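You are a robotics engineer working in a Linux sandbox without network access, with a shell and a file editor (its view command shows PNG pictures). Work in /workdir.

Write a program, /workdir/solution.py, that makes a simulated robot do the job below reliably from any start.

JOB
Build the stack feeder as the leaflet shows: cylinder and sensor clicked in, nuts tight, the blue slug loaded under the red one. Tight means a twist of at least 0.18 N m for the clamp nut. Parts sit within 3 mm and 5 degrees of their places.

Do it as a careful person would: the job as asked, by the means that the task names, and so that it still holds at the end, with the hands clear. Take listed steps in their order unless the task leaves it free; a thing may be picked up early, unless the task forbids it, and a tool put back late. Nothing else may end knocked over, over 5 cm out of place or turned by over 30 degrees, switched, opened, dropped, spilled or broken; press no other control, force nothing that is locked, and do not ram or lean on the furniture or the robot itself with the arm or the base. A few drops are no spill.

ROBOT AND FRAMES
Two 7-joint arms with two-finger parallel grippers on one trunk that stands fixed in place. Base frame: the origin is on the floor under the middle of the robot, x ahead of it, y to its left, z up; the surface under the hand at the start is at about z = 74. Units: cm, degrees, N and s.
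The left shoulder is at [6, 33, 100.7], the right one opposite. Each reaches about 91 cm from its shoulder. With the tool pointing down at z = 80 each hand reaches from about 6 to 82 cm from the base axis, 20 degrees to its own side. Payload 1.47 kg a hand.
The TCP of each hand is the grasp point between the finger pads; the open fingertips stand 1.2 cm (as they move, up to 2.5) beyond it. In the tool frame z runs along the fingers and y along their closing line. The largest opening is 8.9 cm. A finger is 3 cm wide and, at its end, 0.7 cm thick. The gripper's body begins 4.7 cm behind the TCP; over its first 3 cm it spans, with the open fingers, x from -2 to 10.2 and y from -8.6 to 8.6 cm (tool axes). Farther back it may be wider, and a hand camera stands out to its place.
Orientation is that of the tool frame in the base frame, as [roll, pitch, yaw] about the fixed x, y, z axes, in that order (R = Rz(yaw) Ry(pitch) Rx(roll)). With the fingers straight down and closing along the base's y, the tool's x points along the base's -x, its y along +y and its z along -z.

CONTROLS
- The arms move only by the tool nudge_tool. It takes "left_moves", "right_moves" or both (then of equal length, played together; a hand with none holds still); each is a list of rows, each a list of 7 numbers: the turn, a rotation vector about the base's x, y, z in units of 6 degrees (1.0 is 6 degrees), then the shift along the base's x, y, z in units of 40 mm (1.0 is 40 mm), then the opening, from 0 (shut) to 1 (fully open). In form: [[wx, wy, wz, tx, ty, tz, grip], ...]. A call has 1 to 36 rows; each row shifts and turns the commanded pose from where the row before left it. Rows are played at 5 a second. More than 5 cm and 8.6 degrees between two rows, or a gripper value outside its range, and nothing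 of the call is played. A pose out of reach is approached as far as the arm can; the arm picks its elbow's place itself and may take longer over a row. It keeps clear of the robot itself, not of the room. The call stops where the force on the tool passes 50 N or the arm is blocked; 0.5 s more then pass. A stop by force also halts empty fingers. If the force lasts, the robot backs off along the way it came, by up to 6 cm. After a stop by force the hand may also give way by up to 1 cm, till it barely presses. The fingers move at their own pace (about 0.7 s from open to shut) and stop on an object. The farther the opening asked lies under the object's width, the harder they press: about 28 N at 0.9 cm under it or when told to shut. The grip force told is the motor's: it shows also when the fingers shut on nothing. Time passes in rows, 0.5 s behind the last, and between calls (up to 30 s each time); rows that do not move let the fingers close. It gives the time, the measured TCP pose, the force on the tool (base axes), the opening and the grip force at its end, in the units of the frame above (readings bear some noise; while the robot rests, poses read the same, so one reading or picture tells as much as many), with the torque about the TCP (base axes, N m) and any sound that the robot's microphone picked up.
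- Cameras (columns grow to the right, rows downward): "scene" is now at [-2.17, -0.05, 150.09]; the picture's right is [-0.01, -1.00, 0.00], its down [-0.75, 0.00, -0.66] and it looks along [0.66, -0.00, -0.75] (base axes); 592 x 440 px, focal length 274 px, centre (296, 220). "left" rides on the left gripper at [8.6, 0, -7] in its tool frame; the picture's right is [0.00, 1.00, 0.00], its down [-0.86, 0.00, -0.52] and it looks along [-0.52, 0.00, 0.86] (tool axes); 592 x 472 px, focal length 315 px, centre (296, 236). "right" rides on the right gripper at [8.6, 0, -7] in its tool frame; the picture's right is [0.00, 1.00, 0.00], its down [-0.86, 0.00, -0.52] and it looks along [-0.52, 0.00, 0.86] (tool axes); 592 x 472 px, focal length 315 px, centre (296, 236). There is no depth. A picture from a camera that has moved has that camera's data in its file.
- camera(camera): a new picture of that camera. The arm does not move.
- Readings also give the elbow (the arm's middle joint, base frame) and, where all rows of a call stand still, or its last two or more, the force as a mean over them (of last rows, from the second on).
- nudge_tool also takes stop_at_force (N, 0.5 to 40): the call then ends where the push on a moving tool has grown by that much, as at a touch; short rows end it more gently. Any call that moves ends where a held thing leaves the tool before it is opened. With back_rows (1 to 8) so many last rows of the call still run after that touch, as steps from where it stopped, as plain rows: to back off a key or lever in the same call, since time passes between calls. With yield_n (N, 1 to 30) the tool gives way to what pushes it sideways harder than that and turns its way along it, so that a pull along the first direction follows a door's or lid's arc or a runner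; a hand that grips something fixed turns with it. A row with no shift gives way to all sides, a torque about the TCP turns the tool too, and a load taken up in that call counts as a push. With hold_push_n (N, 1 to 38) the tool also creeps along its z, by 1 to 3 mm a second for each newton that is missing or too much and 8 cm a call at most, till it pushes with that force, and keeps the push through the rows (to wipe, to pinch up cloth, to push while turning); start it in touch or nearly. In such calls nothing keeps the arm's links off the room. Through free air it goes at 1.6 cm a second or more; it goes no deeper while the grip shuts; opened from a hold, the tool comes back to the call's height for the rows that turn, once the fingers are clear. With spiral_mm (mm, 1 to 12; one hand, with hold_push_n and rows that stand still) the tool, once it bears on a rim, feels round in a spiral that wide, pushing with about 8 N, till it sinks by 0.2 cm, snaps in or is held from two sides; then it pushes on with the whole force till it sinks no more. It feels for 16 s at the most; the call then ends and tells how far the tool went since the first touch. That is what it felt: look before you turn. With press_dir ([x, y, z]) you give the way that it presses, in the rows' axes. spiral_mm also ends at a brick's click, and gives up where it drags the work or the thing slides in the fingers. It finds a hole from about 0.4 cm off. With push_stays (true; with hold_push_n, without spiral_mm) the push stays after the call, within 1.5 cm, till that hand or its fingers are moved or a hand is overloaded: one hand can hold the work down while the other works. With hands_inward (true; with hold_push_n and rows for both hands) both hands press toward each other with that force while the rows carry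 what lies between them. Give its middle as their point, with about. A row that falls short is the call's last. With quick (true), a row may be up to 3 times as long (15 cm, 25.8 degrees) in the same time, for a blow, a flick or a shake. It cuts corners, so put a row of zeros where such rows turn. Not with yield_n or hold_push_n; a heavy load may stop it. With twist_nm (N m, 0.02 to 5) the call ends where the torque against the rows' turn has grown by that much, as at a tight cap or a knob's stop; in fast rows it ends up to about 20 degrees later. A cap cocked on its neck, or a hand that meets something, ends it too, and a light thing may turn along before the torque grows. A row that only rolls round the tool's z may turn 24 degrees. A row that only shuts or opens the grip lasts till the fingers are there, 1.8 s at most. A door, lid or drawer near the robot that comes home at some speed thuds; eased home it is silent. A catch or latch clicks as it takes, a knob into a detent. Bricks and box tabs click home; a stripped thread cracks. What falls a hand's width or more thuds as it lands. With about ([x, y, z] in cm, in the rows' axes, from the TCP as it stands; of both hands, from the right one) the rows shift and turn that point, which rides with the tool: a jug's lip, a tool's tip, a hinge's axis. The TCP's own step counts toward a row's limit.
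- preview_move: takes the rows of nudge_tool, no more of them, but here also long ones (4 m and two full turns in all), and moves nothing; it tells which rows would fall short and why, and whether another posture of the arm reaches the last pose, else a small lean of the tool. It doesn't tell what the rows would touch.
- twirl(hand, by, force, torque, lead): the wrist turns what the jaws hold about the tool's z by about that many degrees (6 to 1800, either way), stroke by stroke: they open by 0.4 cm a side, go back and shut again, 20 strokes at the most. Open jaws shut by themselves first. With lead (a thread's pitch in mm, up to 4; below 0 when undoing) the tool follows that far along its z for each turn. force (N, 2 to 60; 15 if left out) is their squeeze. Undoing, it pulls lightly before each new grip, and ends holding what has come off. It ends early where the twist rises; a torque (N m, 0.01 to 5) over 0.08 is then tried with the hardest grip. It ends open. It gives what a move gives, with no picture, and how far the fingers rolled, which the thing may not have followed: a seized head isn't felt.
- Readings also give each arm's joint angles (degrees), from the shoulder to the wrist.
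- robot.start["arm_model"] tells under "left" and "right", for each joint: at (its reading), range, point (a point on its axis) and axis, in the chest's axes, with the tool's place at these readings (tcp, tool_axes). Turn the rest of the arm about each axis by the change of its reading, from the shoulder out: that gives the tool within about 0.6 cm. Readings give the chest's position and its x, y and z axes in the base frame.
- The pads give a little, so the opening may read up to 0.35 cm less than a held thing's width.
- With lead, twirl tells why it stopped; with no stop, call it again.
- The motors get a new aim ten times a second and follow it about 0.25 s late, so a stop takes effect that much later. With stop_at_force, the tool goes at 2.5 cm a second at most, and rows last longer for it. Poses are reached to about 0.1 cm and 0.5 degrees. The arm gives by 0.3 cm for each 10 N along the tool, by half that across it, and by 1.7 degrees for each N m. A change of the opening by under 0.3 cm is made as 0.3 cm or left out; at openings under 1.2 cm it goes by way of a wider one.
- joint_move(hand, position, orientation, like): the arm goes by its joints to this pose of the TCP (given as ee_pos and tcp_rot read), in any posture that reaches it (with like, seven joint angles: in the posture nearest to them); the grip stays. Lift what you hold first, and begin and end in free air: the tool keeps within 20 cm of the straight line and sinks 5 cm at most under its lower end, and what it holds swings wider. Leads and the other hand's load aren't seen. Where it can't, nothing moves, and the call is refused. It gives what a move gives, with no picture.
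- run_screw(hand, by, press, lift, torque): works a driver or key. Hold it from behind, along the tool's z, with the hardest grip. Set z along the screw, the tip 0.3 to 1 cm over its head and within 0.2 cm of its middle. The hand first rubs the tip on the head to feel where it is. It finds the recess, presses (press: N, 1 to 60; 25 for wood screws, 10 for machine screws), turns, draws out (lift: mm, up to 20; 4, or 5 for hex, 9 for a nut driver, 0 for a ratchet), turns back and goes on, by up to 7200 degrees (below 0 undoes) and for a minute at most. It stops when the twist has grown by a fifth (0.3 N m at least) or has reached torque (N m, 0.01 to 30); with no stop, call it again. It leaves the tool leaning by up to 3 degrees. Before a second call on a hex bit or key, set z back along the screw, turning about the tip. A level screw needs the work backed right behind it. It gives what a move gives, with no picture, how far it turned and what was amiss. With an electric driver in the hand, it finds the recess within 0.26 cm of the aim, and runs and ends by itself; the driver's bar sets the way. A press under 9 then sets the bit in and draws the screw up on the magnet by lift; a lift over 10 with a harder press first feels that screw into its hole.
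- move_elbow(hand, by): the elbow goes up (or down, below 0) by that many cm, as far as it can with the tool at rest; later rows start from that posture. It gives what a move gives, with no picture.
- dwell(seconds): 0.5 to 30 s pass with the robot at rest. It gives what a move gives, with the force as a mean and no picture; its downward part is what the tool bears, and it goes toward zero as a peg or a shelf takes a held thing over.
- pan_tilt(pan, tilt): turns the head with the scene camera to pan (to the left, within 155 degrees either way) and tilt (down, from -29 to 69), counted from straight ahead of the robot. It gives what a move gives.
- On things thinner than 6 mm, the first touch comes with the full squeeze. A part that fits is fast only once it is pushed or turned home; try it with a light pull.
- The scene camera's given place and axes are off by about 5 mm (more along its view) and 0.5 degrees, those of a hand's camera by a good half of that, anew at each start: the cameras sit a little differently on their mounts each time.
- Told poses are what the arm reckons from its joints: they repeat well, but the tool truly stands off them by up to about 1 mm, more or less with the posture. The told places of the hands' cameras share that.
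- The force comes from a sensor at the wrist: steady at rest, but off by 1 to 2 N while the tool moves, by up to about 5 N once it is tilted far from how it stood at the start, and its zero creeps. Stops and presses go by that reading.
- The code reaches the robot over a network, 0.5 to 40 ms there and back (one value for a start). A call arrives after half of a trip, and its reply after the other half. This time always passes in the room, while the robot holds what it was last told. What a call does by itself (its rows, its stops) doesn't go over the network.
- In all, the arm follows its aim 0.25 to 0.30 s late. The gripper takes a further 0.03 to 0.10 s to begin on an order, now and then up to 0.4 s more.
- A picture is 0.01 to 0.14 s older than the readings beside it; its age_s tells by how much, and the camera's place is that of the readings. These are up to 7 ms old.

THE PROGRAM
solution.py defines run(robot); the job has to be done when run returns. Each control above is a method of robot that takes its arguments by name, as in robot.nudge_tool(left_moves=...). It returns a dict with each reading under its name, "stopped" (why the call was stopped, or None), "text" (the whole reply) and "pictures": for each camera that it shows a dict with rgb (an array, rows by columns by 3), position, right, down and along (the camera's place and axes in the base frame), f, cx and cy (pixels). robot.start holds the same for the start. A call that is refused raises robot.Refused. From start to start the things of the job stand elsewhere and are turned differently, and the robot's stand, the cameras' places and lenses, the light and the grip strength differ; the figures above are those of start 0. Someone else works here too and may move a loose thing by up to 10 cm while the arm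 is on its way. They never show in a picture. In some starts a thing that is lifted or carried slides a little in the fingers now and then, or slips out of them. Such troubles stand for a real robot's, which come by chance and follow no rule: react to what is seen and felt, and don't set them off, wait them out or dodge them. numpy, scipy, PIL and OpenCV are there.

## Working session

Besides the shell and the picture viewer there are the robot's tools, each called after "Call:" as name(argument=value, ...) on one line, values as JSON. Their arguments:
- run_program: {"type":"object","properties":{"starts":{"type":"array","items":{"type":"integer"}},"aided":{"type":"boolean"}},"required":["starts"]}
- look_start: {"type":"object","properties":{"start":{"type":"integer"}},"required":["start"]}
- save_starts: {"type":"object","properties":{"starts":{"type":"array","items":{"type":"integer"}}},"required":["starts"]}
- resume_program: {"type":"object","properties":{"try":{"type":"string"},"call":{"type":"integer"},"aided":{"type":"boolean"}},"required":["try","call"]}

Start 0 reads:
t: 0.0
left_ee_pos: [37.29, 11.95, 107.57]
left_tcp_rot: [179.9, 0.0, 180.0]
left_wrist_force: [0.0, 0.0, 0.0]
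left_moment: [0.0, 0.0, 0.0]
left_gripper_width: 8.88
left_finger_force: 0.2
left_joint angles: [60.8, -21.5, -21.9, 118.7, -8.0, 81.5, -138.5]
left_elbow: [4.7, 39.39, 129.69]
right_ee_pos: [41.78, -19.91, 101.77]
right_tcp_rot: [180.0, 0.1, 180.0]
right_wrist_force: [0.0, 0.0, 0.0]
right_moment: [0.0, 0.0, 0.0]
right_gripper_width: 8.88
right_finger_force: 0.1
right_joint angles: [80.1, -31.3, -49.0, 126.4, -23.8, 76.5, -138.5]
right_elbow: [7.8, -45.79, 127.51]
chest position: [0.01, -0.02, 100.72]
chest axes: [[1.0, 0.0, 0.0], [0.0, 1.0, 0.0], [0.0, 0.0, 1.0]]
head pan, tilt: [-0.3, 48.9]
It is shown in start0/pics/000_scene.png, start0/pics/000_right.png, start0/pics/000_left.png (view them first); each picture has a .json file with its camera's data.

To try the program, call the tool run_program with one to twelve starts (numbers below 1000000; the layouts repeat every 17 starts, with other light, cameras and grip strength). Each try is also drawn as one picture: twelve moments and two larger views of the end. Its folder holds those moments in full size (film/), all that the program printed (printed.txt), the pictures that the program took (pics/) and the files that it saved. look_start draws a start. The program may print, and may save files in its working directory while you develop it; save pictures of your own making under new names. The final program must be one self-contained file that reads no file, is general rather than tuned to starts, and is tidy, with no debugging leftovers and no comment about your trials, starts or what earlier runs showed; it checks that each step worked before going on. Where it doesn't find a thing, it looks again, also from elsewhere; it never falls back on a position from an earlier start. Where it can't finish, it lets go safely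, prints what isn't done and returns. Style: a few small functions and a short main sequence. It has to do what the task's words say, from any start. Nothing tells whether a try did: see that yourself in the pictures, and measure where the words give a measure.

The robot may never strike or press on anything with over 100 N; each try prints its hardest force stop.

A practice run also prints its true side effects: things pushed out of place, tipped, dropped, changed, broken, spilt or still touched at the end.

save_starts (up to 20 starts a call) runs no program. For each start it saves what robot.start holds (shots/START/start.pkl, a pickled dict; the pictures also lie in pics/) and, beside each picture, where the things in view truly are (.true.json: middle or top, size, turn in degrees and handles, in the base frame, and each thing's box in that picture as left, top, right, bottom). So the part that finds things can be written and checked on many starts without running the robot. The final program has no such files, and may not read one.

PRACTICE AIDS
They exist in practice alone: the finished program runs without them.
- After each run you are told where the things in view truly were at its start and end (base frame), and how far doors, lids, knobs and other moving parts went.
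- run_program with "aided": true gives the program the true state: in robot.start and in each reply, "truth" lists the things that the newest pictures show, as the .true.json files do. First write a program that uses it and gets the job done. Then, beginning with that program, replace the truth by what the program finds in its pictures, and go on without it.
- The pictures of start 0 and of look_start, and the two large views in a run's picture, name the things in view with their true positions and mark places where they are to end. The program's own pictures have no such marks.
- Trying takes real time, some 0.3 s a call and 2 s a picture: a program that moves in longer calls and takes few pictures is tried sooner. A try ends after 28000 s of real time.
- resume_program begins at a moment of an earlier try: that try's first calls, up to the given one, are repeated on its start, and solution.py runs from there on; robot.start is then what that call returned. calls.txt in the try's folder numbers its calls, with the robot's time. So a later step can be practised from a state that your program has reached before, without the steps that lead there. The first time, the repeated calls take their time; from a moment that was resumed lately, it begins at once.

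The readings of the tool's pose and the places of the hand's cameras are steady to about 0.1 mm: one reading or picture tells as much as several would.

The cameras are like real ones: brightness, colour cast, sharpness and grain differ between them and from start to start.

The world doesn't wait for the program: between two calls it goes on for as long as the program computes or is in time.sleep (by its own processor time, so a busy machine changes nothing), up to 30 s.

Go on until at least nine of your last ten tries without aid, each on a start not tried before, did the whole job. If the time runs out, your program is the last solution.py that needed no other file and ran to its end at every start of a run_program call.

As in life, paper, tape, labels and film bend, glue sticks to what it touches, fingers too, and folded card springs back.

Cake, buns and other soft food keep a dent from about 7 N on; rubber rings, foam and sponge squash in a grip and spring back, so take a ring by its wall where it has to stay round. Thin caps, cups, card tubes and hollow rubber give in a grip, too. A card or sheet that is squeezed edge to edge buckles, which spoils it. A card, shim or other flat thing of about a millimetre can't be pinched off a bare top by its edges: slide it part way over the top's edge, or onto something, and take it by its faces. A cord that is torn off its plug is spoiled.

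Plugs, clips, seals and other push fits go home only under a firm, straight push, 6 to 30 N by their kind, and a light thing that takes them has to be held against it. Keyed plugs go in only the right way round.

```bash
cd /workdir; ls -laR . | head -50; cat start0/pics/*.json; nproc; free -g
```

```text
.:
total 16
drwxr-xr-x  4 agent agent 4096 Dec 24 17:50 .
drwxr-xr-x 22 root  root  4096 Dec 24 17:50 ..
drwxr-xr-x  2 agent agent 4096 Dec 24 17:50 pics
drwxr-xr-x  3 agent agent 4096 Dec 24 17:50 start0

./pics:
total 8
drwxr-xr-x 2 agent agent 4096 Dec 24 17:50 .
drwxr-xr-x 4 agent agent 4096 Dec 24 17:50 ..

./start0:
total 12
drwxr-xr-x 3 agent agent 4096 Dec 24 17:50 .
drwxr-xr-x 4 agent agent 4096 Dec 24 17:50 ..
drwxr-xr-x 2 agent agent 4096 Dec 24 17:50 pics

./start0/pics:
total 988
drwxr-xr-x 2 agent agent   4096 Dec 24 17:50 .
drwxr-xr-x 3 agent agent   4096 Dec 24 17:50 ..
-rw-r--r-- 1 agent agent    191 Jan  1  1970 000_left.json
-rw-r--r-- 1 agent agent 289801 Jan  1  1970 000_left.png
-rw-r--r-- 1 agent agent    194 Jan  1  1970 000_right.json
-rw-r--r-- 1 agent agent 296020 Jan  1  1970 000_right.png
-rw-r--r-- 1 agent agent    194 Jan  1  1970 000_scene.json
-rw-r--r-- 1 agent agent 400842 Jan  1  1970 000_scene.png
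{"position": [28.61, 11.91, 114.5], "right": [0.0009, 1.0, -0.001], "down": [0.855, -0.0002, 0.5187], "along": [0.5187, -0.0013, -0.855], "f": 314.9, "cx": 296.0, "cy": 236.0, "age_s": 0.046}{"position": [33.1, -19.94, 108.78], "right": [0.0007, 1.0, -0.0018], "down": [0.8547, 0.0003, 0.5191], "along": [0.5191, -0.0019, -0.8547], "f": 314.9, "cx": 296.0, "cy": 236.0, "age_s": 0.023}{"position": [-2.17, -0.05, 150.09], "right": [-0.0056, -1.0, 0.0], "down": [-0.7536, 0.0042, -0.6574], "along": [0.6573, -0.0037, -0.7536], "f": 274.3, "cx": 296.0, "cy": 220.0, "age_s": 0.021}2
               total        used        free      shared  buff/cache   available
Mem:               3           0           3           0           0           3
Swap:              0           0           0
```

View /workdir/start0/pics/000_scene.png

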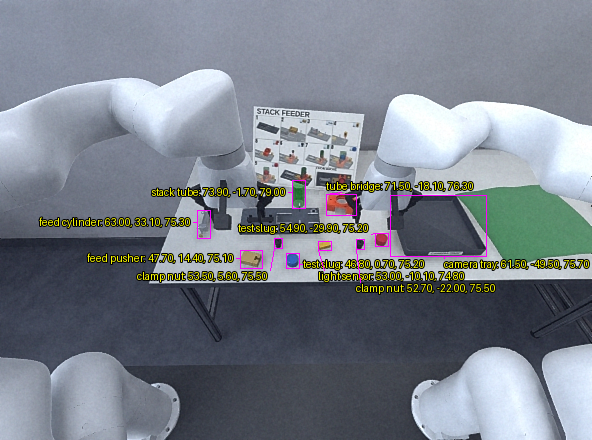

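View /workdir/start0/pics/000_right.png

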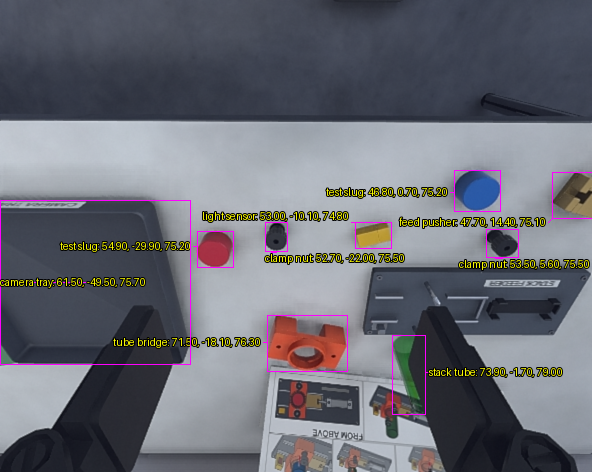

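View /workdir/start0/pics/000_left.png

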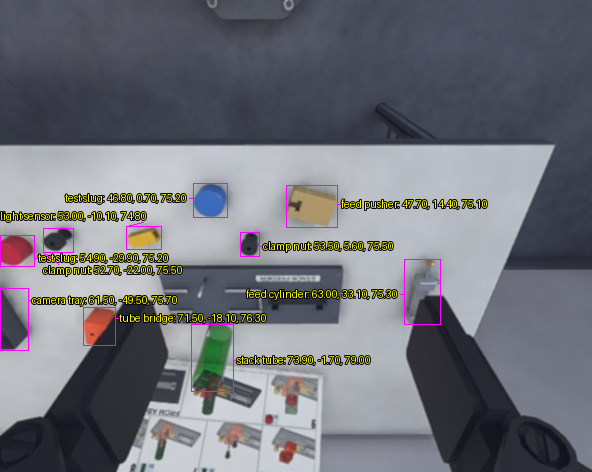

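Call:
save_starts(starts=[0,1,2,3,4,5,6,7,8,9,10,11,12,13,14,15,16])

```text
shots/0: start.pkl, pics/000_scene.true.json, pics/000_right.true.json, pics/000_left.true.json
shots/1: start.pkl, pics/000_scene.true.json, pics/000_right.true.json, pics/000_left.true.json
shots/2: start.pkl, pics/000_scene.true.json, pics/000_right.true.json, pics/000_left.true.json
shots/3: start.pkl, pics/000_scene.true.json, pics/000_right.true.json, pics/000_left.true.json
shots/4: start.pkl, pics/000_scene.true.json, pics/000_right.true.json, pics/000_left.true.json
shots/5: start.pkl, pics/000_scene.true.json, pics/000_right.true.json, pics/000_left.true.json
shots/6: start.pkl, pics/000_scene.true.json, pics/000_right.true.json, pics/000_left.true.json
shots/7: start.pkl, pics/000_scene.true.json, pics/000_right.true.json, pics/000_left.true.json
shots/8: start.pkl, pics/000_scene.true.json, pics/000_right.true.json, pics/000_left.true.json
shots/9: start.pkl, pics/000_scene.true.json, pics/000_right.true.json, pics/000_left.true.json
shots/10: start.pkl, pics/000_scene.true.json, pics/000_right.true.json, pics/000_left.true.json
shots/11: start.pkl, pics/000_scene.true.json, pics/000_right.true.json, pics/000_left.true.json
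shots/12: start.pkl, pics/000_scene.true.json, pics/000_right.true.json, pics/000_left.true.json
shots/13: start.pkl, pics/000_scene.true.json, pics/000_right.true.json, pics/000_left.true.json
shots/14: start.pkl, pics/000_scene.true.json, pics/000_right.true.json, pics/000_left.true.json
shots/15: start.pkl, pics/000_scene.true.json, pics/000_right.true.json, pics/000_left.true.json
shots/16: start.pkl, pics/000_scene.true.json, pics/000_right.true.json, pics/000_left.true.json
```

```bash
cd /workdir; ls -R shots/0; cat shots/0/pics/*.true.json; python3 -c "
import pickle
d=pickle.load(open('shots/0/start.pkl','rb'))
for k,v in d.items():
    if k=='pictures':
        for c,p in v.items(): print(c,{a:(b if a!='rgb' else b.shape) for a,b in p.items()})
    else: print(k,repr(v))
"; python3 -V; pip list 2>/dev/null
```

```text
shots/0:
pics
start.pkl

shots/0/pics:
000_left.json
000_left.png
000_left.true.json
000_right.json
000_right.png
000_right.true.json
000_scene.json
000_scene.png
000_scene.true.json
{"time_s": 0.0, "things": [{"name": "feed pusher", "centre": [47.7, 14.4, 75.1], "size": [6.0, 4.0, 2.2], "yaw": 74.0, "tilt": 0, "foot_top_z": [74.0, 76.2], "box": [286, 185, 337, 227]}, {"name": "tube bridge", "centre": [71.5, -18.1, 76.3], "size": [5.6, 10.8, 4.7], "yaw": 166.0, "tilt": 0, "foot_top_z": [74.0, 78.7], "box": [83, 307, 115, 345]}, {"name": "stack tube", "centre": [73.9, -1.7, 79.0], "size": [4.8, 4.8, 10.0], "yaw": 131.0, "tilt": 0, "foot_top_z": [74.0, 84.0], "box": [191, 324, 233, 391]}, {"name": "test slug", "centre": [46.8, 0.7, 75.2], "size": [4.0, 4.0, 2.5], "yaw": -3.0, "tilt": 0, "foot_top_z": [74.0, 76.5], "box": [193, 183, 227, 217]}, {"name": "test slug", "centre": [54.9, -29.9, 75.2], "size": [4.0, 4.0, 2.5], "yaw": 12.0, "tilt": 0, "foot_top_z":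 [74.0, 76.5], "box": [0, 235, 34, 266]}, {"name": "feed cylinder", "centre": [63.0, 33.1, 75.3], "size": [12.2, 2.6, 3.6], "yaw": 179.0, "tilt": 90, "foot_top_z": [74.0, 76.6], "box": [404, 259, 440, 324]}, {"name": "light sensor", "centre": [53.0, -10.1, 74.8], "size": [2.0, 1.6, 4.0], "yaw": 16.0, "tilt": 90, "foot_top_z": [74.0, 75.6], "box": [126, 226, 161, 249]}, {"name": "clamp nut", "centre": [52.7, -22.0, 75.5], "size": [2.6, 2.6, 3.0], "yaw": 2.0, "tilt": 0, "foot_top_z": [74.0, 77.0], "box": [43, 228, 73, 252]}, {"name": "clamp nut", "centre": [53.5, 5.6, 75.5], "size": [2.6, 2.6, 3.0], "yaw": 64.0, "tilt": 0, "foot_top_z": [74.0, 77.0], "box": [240, 232, 259, 256]}, {"name": "camera tray", "centre": [61.5, -49.5, 75.7], "size": [26.0, 26.0, 3.5], "yaw": -90.0, "tilt": 0, "foot_top_z": [74.0, 77.5], "box": [0, 288, 28, 350]}]}{"time_s": 0.0, "things": [{"name": "feed pusher", "centre": [47.7, 14.4, 75.1], "size": [6.0, 4.0, 2.2], "yaw": 74.0, "tilt": 0, "foot_top_z": [74.0, 76.2], "box": [552, 172, 592, 218]}, {"name": "tube bridge", "centre": [71.5, -18.1, 76.3], "size": [5.6, 10.8, 4.7], "yaw": 166.0, "tilt": 0, "foot_top_z": [74.0, 78.7], "box": [267, 315, 347, 371]}, {"name": "stack tube", "centre": [73.9, -1.7, 79.0], "size": [4.8, 4.8, 10.0], "yaw": 131.0, "tilt": 0, "foot_top_z": [74.0, 84.0], "box": [392, 335, 425, 414]}, {"name": "test slug", "centre": [46.8, 0.7, 75.2], "size": [4.0, 4.0, 2.5], "yaw": -3.0, "tilt": 0, "foot_top_z": [74.0, 76.5], "box": [454, 170, 500, 211]}, {"name": "test slug", "centre": [54.9, -29.9, 75.2], "size": [4.0, 4.0, 2.5], "yaw": 12.0, "tilt": 0, "foot_top_z": [74.0, 76.5], "box": [197, 231, 233, 267]}, {"name": "feed cylinder", "centre": [63.0, 33.1, 75.3], "size": [12.2, 2.6, 3.6], "yaw": 179.0, "tilt": 90, "foot_top_z":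 [74.0, 76.6]}, {"name": "light sensor", "centre": [53.0, -10.1, 74.8], "size": [2.0, 1.6, 4.0], "yaw": 16.0, "tilt": 90, "foot_top_z": [74.0, 75.6], "box": [355, 222, 391, 248]}, {"name": "clamp nut", "centre": [52.7, -22.0, 75.5], "size": [2.6, 2.6, 3.0], "yaw": 2.0, "tilt": 0, "foot_top_z": [74.0, 77.0], "box": [265, 222, 287, 251]}, {"name": "clamp nut", "centre": [53.5, 5.6, 75.5], "size": [2.6, 2.6, 3.0], "yaw": 64.0, "tilt": 0, "foot_top_z": [74.0, 77.0], "box": [486, 229, 518, 257]}, {"name": "camera tray", "centre": [61.5, -49.5, 75.7], "size": [26.0, 26.0, 3.5], "yaw": -90.0, "tilt": 0, "foot_top_z": [74.0, 77.5], "box": [0, 200, 190, 364]}]}{"time_s": 0.0, "things": [{"name": "feed pusher", "centre": [47.7, 14.4, 75.1], "size": [6.0, 4.0, 2.2], "yaw": 74.0, "tilt": 0, "foot_top_z": [74.0, 76.2], "box": [240, 250, 262, 268]}, {"name": "tube bridge", "centre": [71.5, -18.1, 76.3], "size": [5.6, 10.8, 4.7], "yaw": 166.0, "tilt": 0, "foot_top_z": [74.0, 78.7], "box": [326, 194, 356, 215]}, {"name": "stack tube", "centre": [73.9, -1.7, 79.0], "size": [4.8, 4.8, 10.0], "yaw": 131.0, "tilt": 0, "foot_top_z": [74.0, 84.0], "box": [292, 180, 305, 208]}, {"name": "test slug", "centre": [46.8, 0.7, 75.2], "size": [4.0, 4.0, 2.5], "yaw": -3.0, "tilt": 0, "foot_top_z": [74.0, 76.5], "box": [286, 253, 299, 268]}, {"name": "test slug", "centre": [54.9, -29.9, 75.2], "size": [4.0, 4.0, 2.5], "yaw": 12.0, "tilt": 0, "foot_top_z": [74.0, 76.5], "box": [375, 233, 388, 246]}, {"name": "feed cylinder", "centre": [63.0, 33.1, 75.3], "size": [12.2, 2.6, 3.6], "yaw": 179.0, "tilt": 90, "foot_top_z": [74.0, 76.6], "box": [197, 210, 210, 238]}, {"name": "light sensor", "centre": [53.0, -10.1, 74.8], "size": [2.0, 1.6, 4.0], "yaw": 16.0, "tilt": 90, "foot_top_z": [74.0, 75.6], "box": [318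, 241, 331, 250]}, {"name": "clamp nut", "centre": [52.7, -22.0, 75.5], "size": [2.6, 2.6, 3.0], "yaw": 2.0, "tilt": 0, "foot_top_z": [74.0, 77.0], "box": [356, 239, 364, 249]}, {"name": "clamp nut", "centre": [53.5, 5.6, 75.5], "size": [2.6, 2.6, 3.0], "yaw": 64.0, "tilt": 0, "foot_top_z": [74.0, 77.0], "box": [274, 238, 282, 248]}, {"name": "camera tray", "centre": [61.5, -49.5, 75.7], "size": [26.0, 26.0, 3.5], "yaw": -90.0, "tilt": 0, "foot_top_z": [74.0, 77.5], "box": [390, 195, 486, 256]}]}stopped None
text 't: 0.0\nleft_ee_pos: [37.29, 11.95, 107.57]\nleft_tcp_rot: [179.9, 0.0, 180.0]\nleft_wrist_force: [0.0, 0.0, 0.0]\nleft_moment: [0.0, 0.0, 0.0]\nleft_gripper_width: 8.88\nleft_finger_force: 0.2\nleft_joint angles: [60.8, -21.5, -21.9, 118.7, -8.0, 81.5, -138.5]\nleft_elbow: [4.7, 39.39, 129.69]\nright_ee_pos: [41.78, -19.91, 101.77]\nright_tcp_rot: [180.0, 0.1, 180.0]\nright_wrist_force: [0.0, 0.0, 0.0]\nright_moment: [0.0, 0.0, 0.0]\nright_gripper_width: 8.88\nright_finger_force: 0.1\nright_joint angles: [80.1, -31.3, -49.0, 126.4, -23.8, 76.5, -138.5]\nright_elbow: [7.8, -45.79, 127.51]\nchest position: [0.01, -0.02, 100.72]\nchest axes: [[1.0, 0.0, 0.0], [0.0, 1.0, 0.0], [0.0, 0.0, 1.0]]\nhead pan, tilt: [-0.3, 48.9]'
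t 0.0
left_ee_pos [37.29, 11.95, 107.57]
left_tcp_rot [179.9, 0.0, 180.0]
left_wrist_force [0.0, 0.0, 0.0]
left_moment [0.0, 0.0, 0.0]
left_gripper_width 8.88
left_finger_force 0.2
left_joint angles [60.8, -21.5, -21.9, 118.7, -8.0, 81.5, -138.5]
left_elbow [4.7, 39.39, 129.69]
right_ee_pos [41.78, -19.91, 101.77]
right_tcp_rot [180.0, 0.1, 180.0]
right_wrist_force [0.0, 0.0, 0.0]
right_moment [0.0, 0.0, 0.0]
right_gripper_width 8.88
right_finger_force 0.1
right_joint angles [80.1, -31.3, -49.0, 126.4, -23.8, 76.5, -138.5]
right_elbow [7.8, -45.79, 127.51]
chest position [0.01, -0.02, 100.72]
chest axes [[1.0, 0.0, 0.0], [0.0, 1.0, 0.0], [0.0, 0.0, 1.0]]
head pan, tilt [-0.3, 48.9]
scene {'position': array([-2.1700e+00, -5.0000e-02,  1.5009e+02]), 'right': array([-0.0056, -1.    ,  0.    ]), 'down': array([-0.7536,  0.0042, -0.6574]), 'along': array([ 0.6573, -0.0037, -0.7536]), 'f': 274.3, 'cx': 296.0, 'cy': 220.0, 'age_s': 0.021, 'rgb': (440, 592, 3)}
right {'position': array([ 33.1 , -19.94, 108.78]), 'right': array([ 7.0e-04,  1.0e+00, -1.8e-03]), 'down': array([8.547e-01, 3.000e-04, 5.191e-01]), 'along': array([ 0.5191, -0.0019, -0.8547]), 'f': 314.9, 'cx': 296.0, 'cy': 236.0, 'age_s': 0.023, 'rgb': (472, 592, 3)}
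left {'position': array([ 28.61,  11.91, 114.5 ]), 'right': array([ 9.e-04,  1.e+00, -1.e-03]), 'down': array([ 8.550e-01, -2.000e-04,  5.187e-01]), 'along': array([ 0.5187, -0.0013, -0.855 ]), 'f': 314.9, 'cx': 296.0, 'cy': 236.0, 'age_s': 0.046, 'rgb': (472, 592, 3)}
arm_model {'left': {'at': [60.82, -21.53, -21.87, 118.73, -8.01, 81.48, -138.46], 'range': [[-175.0, 175.0], [-116.0, 118.0], [-175.0, 175.0], [-3.0, 181.0], [-175.0, 175.0], [-95.0, 178.0], [-175.0, 175.0]], 'point': [[6.0, 33.0, 0.0], [6.0, 33.0, 0.0], [0.76, 42.39, 27.26], [4.67, 39.38, 29.04], [31.59, 16.97, 31.55], [31.59, 16.97, 31.55], [37.29, 11.94, 21.85]], 'axis': [[0.0, 0.0, -1.0], [0.8731, 0.4876, 0.0], [0.1789, -0.3204, -0.9302], [0.6413, 0.755, -0.1367], [-0.7403, 0.6556, 0.1485], [0.6631, 0.7485, 0.001], [-0.0005, -0.0009, 1.0]], 'slides': [False, False, False, False, False, False, False], 'tcp': [37.3, 11.96, 6.87], 'tool_axes': [[-1.0, 0.0, -0.0005], [0.0, 1.0, 0.0009], [0.0005, 0.0009, -1.0]]}, 'right': {'at': [80.14, -31.33, -49.0, 126.44, -23.83, 76.47, -138.49], 'range': [[-175.0, 175.0], [-116.0, 118.0], [-175.0, 175.0], [-3.0, 181.0], [-175.0, 175.0], [-95.0, 178.0], [-175.0, 175.0]], 'point': [[6.0, -33.0, 0.0], [6.0, -33.0, 0.0], [3.39, -48.01, 25.03], [7.8, -45.79, 26.82], [36.05, -24.97, 25.74], [36.05, -24.97, 25.74], [41.75, -19.92, 16.05]], 'axis': [[0.0, 0.0, 1.0], [-0.9852, 0.1713, 0.0], [-0.0891, -0.5123, 0.8542], [-0.536, 0.7475, 0.3924], [0.7283, 0.6445, -0.2328], [-0.6628, 0.7488, -0.0005], [0.0012, 0.0004, -1.0]], 'slides': [False, False, False, False, False, False, False], 'tcp': [41.77, -19.92, 1.07], 'tool_axes': [[-1.0, -0.0001, -0.0012], [-0.0001, 1.0, 0.0004], [0.0012, 0.0004, -1.0]]}}
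Python 3.13.15
```

```bash
cd /workdir; python3 -c "
import json,glob,pickle
for s in range(17):
    th={}
    for c in ['scene','left','right']:
        for t in json.load(open(f'shots/{s}/pics/000_{c}.true.json'))['things']:
            th[(t['name'],tuple(t['centre']))]=t
    d=pickle.load(open(f'shots/{s}/start.pkl','rb'))
    print(s,d['left_ee_pos'],d['left_tcp_rot'],d['right_ee_pos'],d['right_tcp_rot'],d['chest position'],d['head pan, tilt'],d['pictures']['scene']['f'],d['pictures']['left']['f'])
    for k,t in sorted(th.items()): print('    ',t['name'],t['centre'],t['size'],t['yaw'],t['tilt'],t['foot_top_z'])
"; python3 -c "
import numpy,scipy,cv2,PIL;print(numpy.__version__,scipy.__version__,cv2.__version__,PIL.__version__)"; python3 -c "import matplotlib"; python3 -c "import mujoco"; which gcc g++
```

```text
0 [37.29, 11.95, 107.57] [179.9, 0.0, 180.0] [41.78, -19.91, 101.77] [180.0, 0.1, 180.0] [0.01, -0.02, 100.72] [-0.3, 48.9] 274.3 314.9
     camera tray [61.5, -49.5, 75.7] [26.0, 26.0, 3.5] -90.0 0 [74.0, 77.5]
     clamp nut [52.7, -22.0, 75.5] [2.6, 2.6, 3.0] 2.0 0 [74.0, 77.0]
     clamp nut [53.5, 5.6, 75.5] [2.6, 2.6, 3.0] 64.0 0 [74.0, 77.0]
     feed cylinder [63.0, 33.1, 75.3] [12.2, 2.6, 3.6] 179.0 90 [74.0, 76.6]
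     feed pusher [47.7, 14.4, 75.1] [6.0, 4.0, 2.2] 74.0 0 [74.0, 76.2]
     light sensor [53.0, -10.1, 74.8] [2.0, 1.6, 4.0] 16.0 90 [74.0, 75.6]
     stack tube [73.9, -1.7, 79.0] [4.8, 4.8, 10.0] 131.0 0 [74.0, 84.0]
     test slug [46.8, 0.7, 75.2] [4.0, 4.0, 2.5] -3.0 0 [74.0, 76.5]
     test slug [54.9, -29.9, 75.2] [4.0, 4.0, 2.5] 12.0 0 [74.0, 76.5]
     tube bridge [71.5, -18.1, 76.3] [5.6, 10.8, 4.7] 166.0 0 [74.0, 78.7]
1 [42.1, 19.19, 104.06] [-180.0, 0.0, -180.0] [41.87, -19.74, 102.51] [-180.0, 0.1, 180.0] [0.01, 0.0, 100.7] [-2.5, 49.2] 243.6 314.9
     clamp nut [59.1, 9.9, 75.5] [2.6, 2.6, 3.0] 67.0 0 [74.0, 77.0]
     clamp nut [72.8, -26.1, 75.5] [2.6, 2.6, 3.0] -19.0 0 [74.0, 77.0]
     feed cylinder [83.1, 22.1, 75.3] [12.2, 2.6, 3.6] -27.0 90 [74.0, 76.6]
     feed pusher [52.9, -11.8, 75.1] [6.0, 4.0, 2.2] 1.0 0 [74.0, 76.2]
     light sensor [62.3, 29.9, 74.8] [2.0, 1.6, 4.0] -59.0 90 [74.0, 75.6]
     stack tube [75.2, -32.6, 79.0] [4.8, 4.8, 10.0] 100.0 0 [74.0, 84.0]
     test slug [51.3, -23.3, 75.2] [4.0, 4.0, 2.5] -136.0 0 [74.0, 76.5]
     test slug [64.4, -16.6, 75.2] [4.0, 4.0, 2.5] 42.0 0 [74.0, 76.5]
     tube bridge [59.5, -30.8, 76.3] [5.6, 10.8, 4.7] -8.0 0 [74.0, 78.7]
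2 [35.32, 16.84, 110.63] [-180.0, 0.0, 180.0] [54.92, -30.28, 99.95] [-180.0, 0.0, 180.0] [-0.0, 0.01, 100.71] [-0.8, 53.3] 244.2 314.9
     camera tray [56.5, -54.5, 75.7] [26.0, 26.0, 3.5] -90.0 0 [74.0, 77.5]
     clamp nut [39.6, -6.5, 75.5] [2.6, 2.6, 3.0] 35.0 0 [74.0, 77.0]
     clamp nut [73.1, -16.8, 75.5] [2.6, 2.6, 3.0] 35.0 0 [74.0, 77.0]
     feed cylinder [45.9, 14.3, 75.3] [12.2, 2.6, 3.6] 44.0 90 [74.0, 76.6]
     feed pusher [50.8, 35.0, 75.1] [6.0, 4.0, 2.2] -2.0 0 [74.0, 76.2]
     light sensor [37.5, 24.0, 74.8] [2.0, 1.6, 4.0] -176.0 90 [74.0, 75.6]
     stack tube [49.7, -22.4, 79.0] [4.8, 4.8, 10.0] -177.0 0 [74.0, 84.0]
     test slug [41.5, -23.3, 75.2] [4.0, 4.0, 2.5] 24.0 0 [74.0, 76.5]
     test slug [47.1, 0.9, 75.2] [4.0, 4.0, 2.5] -62.0 0 [74.0, 76.5]
     tube bridge [69.1, -34.2, 76.3] [5.6, 10.8, 4.7] -89.0 0 [74.0, 78.7]
3 [44.44, 13.01, 100.29] [-180.0, 0.0, 180.0] [48.66, -27.52, 102.02] [179.9, -0.1, 179.9] [-0.0, 0.0, 100.71] [-1.3, 50.3] 258.6 314.9
     camera tray [61.5, -59.5, 75.7] [26.0, 26.0, 3.5] -90.0 0 [74.0, 77.5]
     clamp nut [50.0, 14.0, 75.5] [2.6, 2.6, 3.0] -101.0 0 [74.0, 77.0]
     clamp nut [51.7, -33.8, 75.5] [2.6, 2.6, 3.0] 68.0 0 [74.0, 77.0]
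     feed cylinder [50.8, 22.6, 75.3] [12.2, 2.6, 3.6] -178.0 90 [74.0, 76.6]
     feed pusher [65.6, 21.4, 75.1] [6.0, 4.0, 2.2] 85.0 0 [74.0, 76.2]
     leaflet [82.4, 7.9, 87.3] [42.0, 19.3, 26.5] -92.0 0 [74.0, 100.5]
     light sensor [54.2, 2.4, 74.8] [2.0, 1.6, 4.0] -11.0 90 [74.0, 75.6]
     stack tube [61.8, -36.9, 79.0] [4.8, 4.8, 10.0] -42.0 0 [74.0, 84.0]
     test slug [52.0, -14.8, 75.2] [4.0, 4.0, 2.5] -24.0 0 [74.0, 76.5]
     test slug [52.9, -23.5, 75.2] [4.0, 4.0, 2.5] 108.0 0 [74.0, 76.5]
     tube bridge [73.4, -23.7, 76.3] [5.6, 10.8, 4.7] 139.0 0 [74.0, 78.7]
4 [42.74, 17.76, 101.72] [180.0, 0.0, 180.0] [42.78, -17.78, 105.64] [180.0, 0.1, 179.8] [0.02, 0.01, 100.69] [-2.8, 50.8] 296.7 314.9
     clamp nut [38.9, 20.1, 75.5] [2.6, 2.6, 3.0] -13.0 0 [74.0, 77.0]
     clamp nut [40.1, -1.0, 75.5] [2.6, 2.6, 3.0] -86.0 0 [74.0, 77.0]
     feed cylinder [56.0, 23.9, 75.3] [12.2, 2.6, 3.6] 168.0 90 [74.0, 76.6]
     feed pusher [50.4, 34.8, 75.1] [6.0, 4.0, 2.2] 80.0 0 [74.0, 76.2]
     leaflet [83.6, 12.1, 87.3] [42.0, 19.3, 26.5] -81.0 0 [74.0, 100.5]
     light sensor [46.1, 17.1, 74.8] [2.0, 1.6, 4.0] -20.0 90 [74.0, 75.6]
     stack tube [70.8, -31.9, 79.0] [4.8, 4.8, 10.0] -166.0 0 [74.0, 84.0]
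     test slug [40.2, -28.1, 75.2] [4.0, 4.0, 2.5] -131.0 0 [74.0, 76.5]
     test slug [42.1, 9.2, 75.2] [4.0, 4.0, 2.5] -137.0 0 [74.0, 76.5]
     tube bridge [52.6, -22.0, 76.3] [5.6, 10.8, 4.7] -124.0 0 [74.0, 78.7]
5 [41.11, 21.27, 109.12] [-179.9, 0.0, 180.0] [44.29, -13.44, 103.82] [180.0, -0.1, 179.9] [0.0, 0.01, 100.7] [7.5, 51.4] 241.8 314.9
     clamp nut [45.2, -6.2, 75.5] [2.6, 2.6, 3.0] -134.0 0 [74.0, 77.0]
     clamp nut [50.0, -13.0, 75.5] [2.6, 2.6, 3.0] -171.0 0 [74.0, 77.0]
     feed cylinder [61.6, 32.8, 75.3] [12.2, 2.6, 3.6] -131.0 90 [74.0, 76.6]
     feed pusher [46.2, 34.0, 75.1] [6.0, 4.0, 2.2] -66.0 0 [74.0, 76.2]
     light sensor [54.0, 14.6, 74.8] [2.0, 1.6, 4.0] 147.0 90 [74.0, 75.6]
     stack tube [57.4, -26.3, 79.0] [4.8, 4.8, 10.0] -54.0 0 [74.0, 84.0]
     test slug [58.8, -9.3, 75.2] [4.0, 4.0, 2.5] 20.0 0 [74.0, 76.5]
     test slug [77.6, 11.4, 75.2] [4.0, 4.0, 2.5] -42.0 0 [74.0, 76.5]
     tube bridge [47.4, 1.8, 76.3] [5.6, 10.8, 4.7] 82.0 0 [74.0, 78.7]
6 [37.12, 12.51, 108.43] [-180.0, 0.0, -180.0] [40.93, -21.58, 108.4] [180.0, 0.0, 180.0] [0.01, 0.03, 100.7] [-0.3, 50.5] 277.7 314.9
     clamp nut [51.0, -18.8, 75.5] [2.6, 2.6, 3.0] 144.0 0 [74.0, 77.0]
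     clamp nut [61.0, -19.5, 75.5] [2.6, 2.6, 3.0] 114.0 0 [74.0, 77.0]
     feed cylinder [69.4, 24.6, 75.3] [12.2, 2.6, 3.6] 2.0 90 [74.0, 76.6]
     feed pusher [47.8, 14.8, 75.1] [6.0, 4.0, 2.2] 72.0 0 [74.0, 76.2]
     light sensor [68.7, 38.8, 74.8] [2.0, 1.6, 4.0] 133.0 90 [74.0, 75.6]
     stack tube [68.0, -21.0, 79.0] [4.8, 4.8, 10.0] 114.0 0 [74.0, 84.0]
     test slug [56.9, -32.3, 75.2] [4.0, 4.0, 2.5] -169.0 0 [74.0, 76.5]
     test slug [64.2, -30.1, 75.2] [4.0, 4.0, 2.5] -27.0 0 [74.0, 76.5]
     tube bridge [49.6, -9.1, 76.3] [5.6, 10.8, 4.7] -17.0 0 [74.0, 78.7]
7 [44.11, 30.1, 102.19] [-180.0, 0.1, -180.0] [38.23, -8.62, 108.73] [179.9, 0.1, 179.9] [-0.0, -0.01, 100.72] [8.8, 54.4] 279.0 314.9
     clamp nut [39.8, -16.5, 75.5] [2.6, 2.6, 3.0] -158.0 0 [74.0, 77.0]
     clamp nut [66.6, -7.7, 75.5] [2.6, 2.6, 3.0] 68.0 0 [74.0, 77.0]
     feed cylinder [57.0, 31.2, 75.3] [12.2, 2.6, 3.6] 17.0 90 [74.0, 76.6]
     feed pusher [44.6, 11.5, 75.1] [6.0, 4.0, 2.2] -35.0 0 [74.0, 76.2]
     light sensor [46.7, 24.3, 74.8] [2.0, 1.6, 4.0] -44.0 90 [74.0, 75.6]
     stack tube [65.2, -14.7, 79.0] [4.8, 4.8, 10.0] -28.0 0 [74.0, 84.0]
     test slug [40.3, 19.2, 75.2] [4.0, 4.0, 2.5] -70.0 0 [74.0, 76.5]
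     test slug [46.5, -2.6, 75.2] [4.0, 4.0, 2.5] 111.0 0 [74.0, 76.5]
     tube bridge [53.7, -15.4, 76.3] [5.6, 10.8, 4.7] -51.0 0 [74.0, 78.7]
8 [43.37, 16.22, 100.03] [179.9, 0.0, -180.0] [55.74, -26.07, 100.7] [-180.0, 0.0, -179.9] [-0.01, -0.01, 100.7] [-2.0, 54.3] 287.3 314.9
     camera tray [61.5, -54.5, 75.7] [26.0, 26.0, 3.5] -90.0 0 [74.0, 77.5]
     clamp nut [54.4, 1.5, 75.5] [2.6, 2.6, 3.0] -30.0 0 [74.0, 77.0]
     clamp nut [71.1, -19.0, 75.5] [2.6, 2.6, 3.0] -24.0 0 [74.0, 77.0]
     feed cylinder [72.7, 21.0, 75.3] [12.2, 2.6, 3.6] 50.0 90 [74.0, 76.6]
     feed pusher [48.7, 12.1, 75.1] [6.0, 4.0, 2.2] -153.0 0 [74.0, 76.2]
     light sensor [48.8, 5.3, 74.8] [2.0, 1.6, 4.0] 39.0 90 [74.0, 75.6]
     stack tube [49.2, -18.5, 79.0] [4.8, 4.8, 10.0] 94.0 0 [74.0, 84.0]
     test slug [47.8, -26.5, 75.2] [4.0, 4.0, 2.5] -56.0 0 [74.0, 76.5]
     test slug [48.4, -6.4, 75.2] [4.0, 4.0, 2.5] 159.0 0 [74.0, 76.5]
     tube bridge [60.5, -24.9, 76.3] [5.6, 10.8, 4.7] 102.0 0 [74.0, 78.7]
9 [41.77, 20.0, 106.2] [-180.0, 0.1, -180.0] [45.16, -9.95, 103.86] [180.0, -0.1, -179.9] [0.02, -0.0, 100.7] [13.2, 49.3] 251.8 314.9
     clamp nut [57.8, 29.2, 75.5] [2.6, 2.6, 3.0] 95.0 0 [74.0, 77.0]
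     clamp nut [75.5, -7.1, 75.5] [2.6, 2.6, 3.0] 84.0 0 [74.0, 77.0]
     feed cylinder [59.1, 42.0, 75.3] [12.2, 2.6, 3.6] 169.0 90 [74.0, 76.6]
     feed pusher [73.5, 28.5, 75.1] [6.0, 4.0, 2.2] -45.0 0 [74.0, 76.2]
     light sensor [46.9, 17.8, 74.8] [2.0, 1.6, 4.0] 128.0 90 [74.0, 75.6]
     stack tube [75.0, -14.6, 79.0] [4.8, 4.8, 10.0] 125.0 0 [74.0, 84.0]
     test slug [53.6, 12.2, 75.2] [4.0, 4.0, 2.5] -94.0 0 [74.0, 76.5]
     test slug [53.8, 0.2, 75.2] [4.0, 4.0, 2.5] 65.0 0 [74.0, 76.5]
     tube bridge [62.6, -12.7, 76.3] [5.6, 10.8, 4.7] 20.0 0 [74.0, 78.7]
10 [48.53, 62.29, 100.91] [180.0, 0.0, -180.0] [37.65, -26.92, 110.75] [-180.0, 0.1, 179.9] [-0.0, -0.01, 100.7] [-4.0, 46.3] 301.1 314.9
     clamp nut [60.3, -13.4, 75.5] [2.6, 2.6, 3.0] -63.0 0 [74.0, 77.0]
     clamp nut [70.5, 14.1, 75.5] [2.6, 2.6, 3.0] -66.0 0 [74.0, 77.0]
     feed cylinder [75.5, 25.9, 75.3] [12.2, 2.6, 3.6] 101.0 90 [74.0, 76.6]
     feed pusher [58.1, 7.3, 75.1] [6.0, 4.0, 2.2] -50.0 0 [74.0, 76.2]
     light sensor [66.6, 23.3, 74.8] [2.0, 1.6, 4.0] 126.0 90 [74.0, 75.6]
     stack tube [79.7, -32.7, 79.0] [4.8, 4.8, 10.0] 131.0 0 [74.0, 84.0]
     test slug [54.8, -19.8, 75.2] [4.0, 4.0, 2.5] 69.0 0 [74.0, 76.5]
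     test slug [55.2, -37.2, 75.2] [4.0, 4.0, 2.5] -164.0 0 [74.0, 76.5]
     tube bridge [66.4, -29.7, 76.3] [5.6, 10.8, 4.7] 93.0 0 [74.0, 78.7]
11 [39.52, 54.95, 108.44] [180.0, 0.0, 180.0] [36.69, -28.19, 108.22] [180.0, 0.0, 180.0] [-0.01, 0.0, 100.7] [0.9, 50.7] 233.7 314.9
     clamp nut [75.1, 7.7, 75.5] [2.6, 2.6, 3.0] -117.0 0 [74.0, 77.0]
     clamp nut [78.5, -20.1, 75.5] [2.6, 2.6, 3.0] 155.0 0 [74.0, 77.0]
     feed cylinder [57.5, 18.6, 75.3] [12.2, 2.6, 3.6] -144.0 90 [74.0, 76.6]
     feed pusher [72.1, 30.0, 75.1] [6.0, 4.0, 2.2] -100.0 0 [74.0, 76.2]
     light sensor [52.2, -6.6, 74.8] [2.0, 1.6, 4.0] -33.0 90 [74.0, 75.6]
     stack tube [62.0, -34.9, 79.0] [4.8, 4.8, 10.0] 171.0 0 [74.0, 84.0]
     test slug [46.0, 12.6, 75.2] [4.0, 4.0, 2.5] -38.0 0 [74.0, 76.5]
     test slug [47.4, -33.3, 75.2] [4.0, 4.0, 2.5] 36.0 0 [74.0, 76.5]
     tube bridge [53.9, -20.8, 76.3] [5.6, 10.8, 4.7] -139.0 0 [74.0, 78.7]
12 [36.94, 12.97, 107.24] [180.0, 0.0, 180.0] [41.3, -20.81, 107.91] [-180.0, 0.0, -180.0] [0.01, -0.01, 100.7] [2.7, 50.9] 288.7 314.9
     clamp nut [45.4, 1.1, 75.5] [2.6, 2.6, 3.0] 60.0 0 [74.0, 77.0]
     clamp nut [48.6, -25.0, 75.5] [2.6, 2.6, 3.0] -126.0 0 [74.0, 77.0]
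     feed cylinder [50.7, 31.8, 75.3] [12.2, 2.6, 3.6] 15.0 90 [74.0, 76.6]
     feed pusher [48.8, 10.4, 75.1] [6.0, 4.0, 2.2] -99.0 0 [74.0, 76.2]
     light sensor [61.5, 35.7, 74.8] [2.0, 1.6, 4.0] -49.0 90 [74.0, 75.6]
     stack tube [46.2, -15.7, 79.0] [4.8, 4.8, 10.0] 154.0 0 [74.0, 84.0]
     test slug [55.9, -30.1, 75.2] [4.0, 4.0, 2.5] 116.0 0 [74.0, 76.5]
     test slug [77.5, -7.9, 75.2] [4.0, 4.0, 2.5] 148.0 0 [74.0, 76.5]
     tube bridge [68.1, -30.1, 76.3] [5.6, 10.8, 4.7] 148.0 0 [74.0, 78.7]
13 [36.35, 14.65, 109.6] [-179.9, 0.1, -179.9] [55.43, -32.69, 103.41] [-180.0, 0.1, 179.9] [0.02, 0.0, 100.7] [-6.3, 50.2] 283.3 314.9
     camera tray [61.5, -54.5, 75.7] [26.0, 26.0, 3.5] -90.0 0 [74.0, 77.5]
     clamp nut [50.4, -8.3, 75.5] [2.6, 2.6, 3.0] 108.0 0 [74.0, 77.0]
     clamp nut [50.9, 10.6, 75.5] [2.6, 2.6, 3.0] -20.0 0 [74.0, 77.0]
     feed cylinder [58.7, 24.0, 75.3] [12.2, 2.6, 3.6] 102.0 90 [74.0, 76.6]
     feed pusher [46.6, 17.6, 75.1] [6.0, 4.0, 2.2] -42.0 0 [74.0, 76.2]
     light sensor [50.5, -0.6, 74.8] [2.0, 1.6, 4.0] 90.0 90 [74.0, 75.6]
     stack tube [76.3, -34.6, 79.0] [4.8, 4.8, 10.0] 77.0 0 [74.0, 84.0]
     test slug [73.3, -26.6, 75.2] [4.0, 4.0, 2.5] -178.0 0 [74.0, 76.5]
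     test slug [76.7, -17.1, 75.2] [4.0, 4.0, 2.5] -122.0 0 [74.0, 76.5]
     tube bridge [52.6, -26.3, 76.3] [5.6, 10.8, 4.7] -77.0 0 [74.0, 78.7]
14 [37.69, 10.7, 108.76] [-180.0, 0.0, 180.0] [39.4, -24.3, 104.8] [180.0, 0.0, 180.0] [0.01, 0.01, 100.69] [1.7, 51.0] 262.5 314.9
     clamp nut [53.3, -27.9, 75.5] [2.6, 2.6, 3.0] 106.0 0 [74.0, 77.0]
     clamp nut [59.0, -32.9, 75.5] [2.6, 2.6, 3.0] 148.0 0 [74.0, 77.0]
     feed cylinder [44.2, 26.0, 75.3] [12.2, 2.6, 3.6] -91.0 90 [74.0, 76.6]
     feed pusher [59.8, 16.0, 75.1] [6.0, 4.0, 2.2] -99.0 0 [74.0, 76.2]
     light sensor [55.4, -1.1, 74.8] [2.0, 1.6, 4.0] -64.0 90 [74.0, 75.6]
     stack tube [50.5, -34.1, 79.0] [4.8, 4.8, 10.0] -13.0 0 [74.0, 84.0]
     test slug [53.1, -8.0, 75.2] [4.0, 4.0, 2.5] 61.0 0 [74.0, 76.5]
     test slug [75.1, -15.0, 75.2] [4.0, 4.0, 2.5] 175.0 0 [74.0, 76.5]
     tube bridge [75.9, -29.7, 76.3] [5.6, 10.8, 4.7] 141.0 0 [74.0, 78.7]
15 [40.31, 22.74, 105.74] [180.0, 0.0, -180.0] [42.82, -17.56, 107.28] [180.0, 0.1, -180.0] [-0.01, 0.01, 100.69] [4.4, 52.1] 262.8 314.9
     clamp nut [40.6, -1.3, 75.5] [2.6, 2.6, 3.0] -57.0 0 [74.0, 77.0]
     clamp nut [49.1, -16.5, 75.5] [2.6, 2.6, 3.0] 108.0 0 [74.0, 77.0]
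     feed cylinder [55.4, 35.8, 75.3] [12.2, 2.6, 3.6] -44.0 90 [74.0, 76.6]
     feed pusher [45.8, 25.3, 75.1] [6.0, 4.0, 2.2] 152.0 0 [74.0, 76.2]
     light sensor [39.6, 20.2, 74.8] [2.0, 1.6, 4.0] -177.0 90 [74.0, 75.6]
     stack tube [75.0, -25.4, 79.0] [4.8, 4.8, 10.0] -127.0 0 [74.0, 84.0]
     test slug [48.2, 2.9, 75.2] [4.0, 4.0, 2.5] -170.0 0 [74.0, 76.5]
     test slug [69.2, -11.2, 75.2] [4.0, 4.0, 2.5] -95.0 0 [74.0, 76.5]
     tube bridge [59.2, -18.4, 76.3] [5.6, 10.8, 4.7] 106.0 0 [74.0, 78.7]
16 [41.54, 20.28, 103.13] [180.0, -0.1, 179.9] [43.71, -15.19, 106.57] [180.0, 0.1, -180.0] [0.0, 0.0, 100.7] [13.0, 41.7] 223.8 314.9
     clamp nut [49.8, -17.5, 75.5] [2.6, 2.6, 3.0] 127.0 0 [74.0, 77.0]
     clamp nut [69.7, -12.3, 75.5] [2.6, 2.6, 3.0] 55.0 0 [74.0, 77.0]
     feed cylinder [61.4, 43.3, 75.3] [12.2, 2.6, 3.6] -25.0 90 [74.0, 76.6]
     feed pusher [54.3, 15.7, 75.1] [6.0, 4.0, 2.2] -86.0 0 [74.0, 76.2]
     light sensor [68.2, 30.0, 74.8] [2.0, 1.6, 4.0] 77.0 90 [74.0, 75.6]
     stack tube [59.2, -9.5, 79.0] [4.8, 4.8, 10.0] 178.0 0 [74.0, 84.0]
     test slug [55.0, 7.0, 75.2] [4.0, 4.0, 2.5] 46.0 0 [74.0, 76.5]
     test slug [61.3, 25.4, 75.2] [4.0, 4.0, 2.5] 0.0 0 [74.0, 76.5]
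     tube bridge [63.2, -24.3, 76.3] [5.6, 10.8, 4.7] -117.0 0 [74.0, 78.7]
2.3.5 1.16.1 4.12.0 12.3.0Traceback (most recent call last):
  File "<string>", line 1, in <module>
    import matplotlib
ModuleNotFoundError: No module named 'matplotlib'
which: no gcc in (/usr/local/sbin:/usr/local/bin:/usr/sbin:/usr/bin:/sbin:/bin)
which: no g++ in (/usr/local/sbin:/usr/local/bin:/usr/sbin:/usr/bin:/sbin:/bin)
```

```bash
cd /workdir; mkdir -p v; python3 -c "
import pickle,numpy as np
from PIL import Image
ims=[]
for s in range(17):
    d=pickle.load(open(f'shots/{s}/start.pkl','rb'))
    ims.append(Image.fromarray(d['pictures']['scene']['rgb']))
for k in range(3):
    W=Image.new('RGB',(592*3,440*2))
    for i,im in enumerate(ims[k*6:k*6+6]): W.paste(im,((i%3)*592,(i//3)*440))
    W.save(f'v/scenes{k}.png')
"
```

```text
(no output)
```

View /workdir/v/scenes0.png

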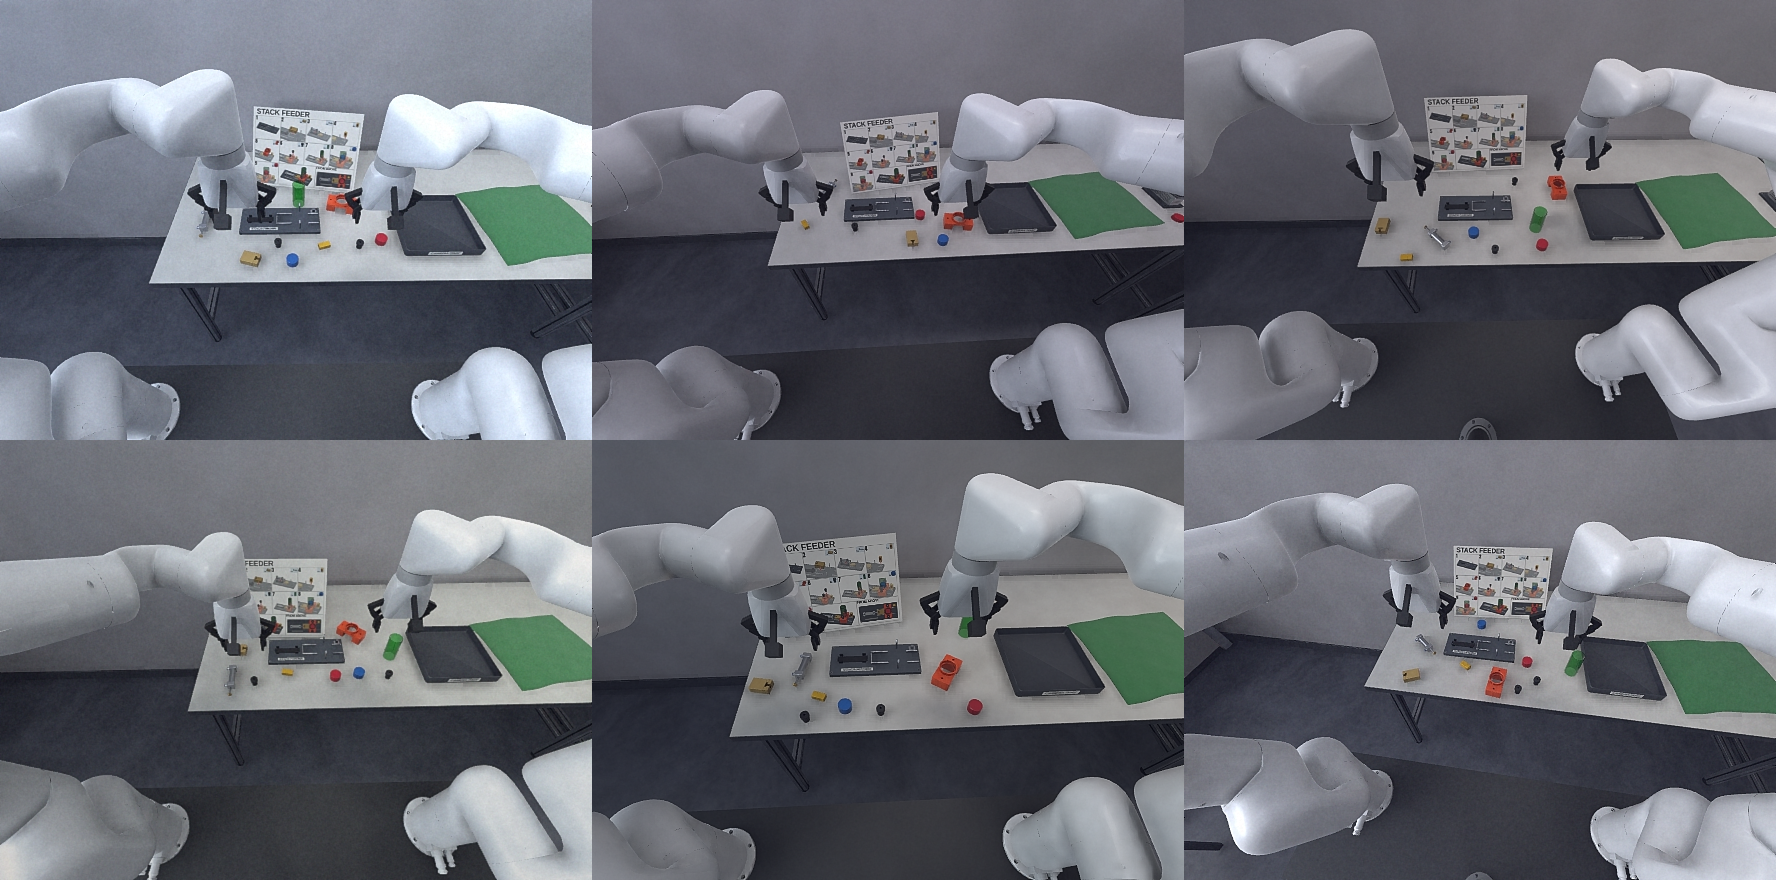

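```bash
cd /workdir; cat > lib0.py <<'EOF'
import numpy as np, cv2, pickle, json
from scipy.spatial.transform import Rotation as Rot

def rpy(r): return Rot.from_euler('xyz', r, degrees=True).as_matrix()
def Rz(a): return Rot.from_euler('z', a, degrees=True).as_matrix()
def Ry(a): return Rot.from_euler('y', a, degrees=True).as_matrix()
def Rx(a): return Rot.from_euler('x', a, degrees=True).as_matrix()
DOWN = np.diag([-1., 1., -1.])
CAM_P = np.array([8.6, 0, -7.]); CAM_A = np.array([-0.5187, 0, 0.855])

class Arm:
    def __init__(s, robot, side):
        s.robot, s.side = robot, side
        s.read(robot.start); s.grip = 1.0
    def read(s, r):
        s.r = r
        s.p = np.array(r[s.side + '_ee_pos']); s.R = rpy(r[s.side + '_tcp_rot'])
        s.f = np.array(r[s.side + '_wrist_force']); s.w = r[s.side + '_gripper_width']
        return r
    def rows(s, p, R, grip, step=4.0, turn=7.5, p0=None, R0=None):
        p0 = s.p if p0 is None else p0; R0 = s.R if R0 is None else R0
        d = np.array(p) - p0; w = np.degrees(Rot.from_matrix(R @ R0.T).as_rotvec())
        n = int(max(1, np.ceil(np.linalg.norm(d) / step), np.ceil(np.linalg.norm(w) / turn)))
        return [[*(w / n / 6), *(d / n / 4), grip]] * n
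    def play(s, rows, **k):
        for i in range(0, len(rows), 36):
            r = s.read(s.robot.nudge_tool(**{s.side + '_moves': [list(map(float, x)) for x in rows[i:i + 36]]}, **k))
            if r['stopped']: break
        return r
    def go(s, p=None, R=None, grip=None, step=4.0, turn=7.5, **k):
        if grip is not None: s.grip = grip
        return s.play(s.rows(s.p if p is None else p, s.R if R is None else R, s.grip, step, turn), **k)
    def view(s, target, dist, R):
        cam = np.array(target) - R @ CAM_A * dist
        return s.go(cam - R @ CAM_P, R)
    def pic(s): return s.robot.camera(camera=s.side)['pictures'][s.side]

def save(name, pic):
    cv2.imwrite(name + '.png', pic['rgb'][..., ::-1]); pickle.dump(pic, open(name + '.pkl', 'wb'))
EOF
cat lib0.py > solution.py; cat >> solution.py <<'EOF'

def run(robot):
    print(robot.start.keys())
    print(robot.start.get('truth'))
    L, R = Arm(robot, 'left'), Arm(robot, 'right')
    r = R.go([40, -35, 105]); print(r['text']); print(r.keys(), r['pictures'].keys())
    T = Ry(-30) @ DOWN
    r = L.view([88, -2, 88], 36, T); print(r['text']); save('leaf_all', L.pic())
    for i, (y, x, z) in enumerate([(8, 90, 94), (-12, 88, 94), (-12, 84, 84), (8, 86, 84)]):
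        r = L.view([x, y, z], 21, T); print(r['text'])
        save('leaf%d' % i, L.pic())
    L.go([50, 10, 105])
    T = Ry(31.2) @ DOWN
    r = L.view([62, 5, 75], 28, T); print(r['text']); save('plate', L.pic())
EOF
```

```text
(no output)
```

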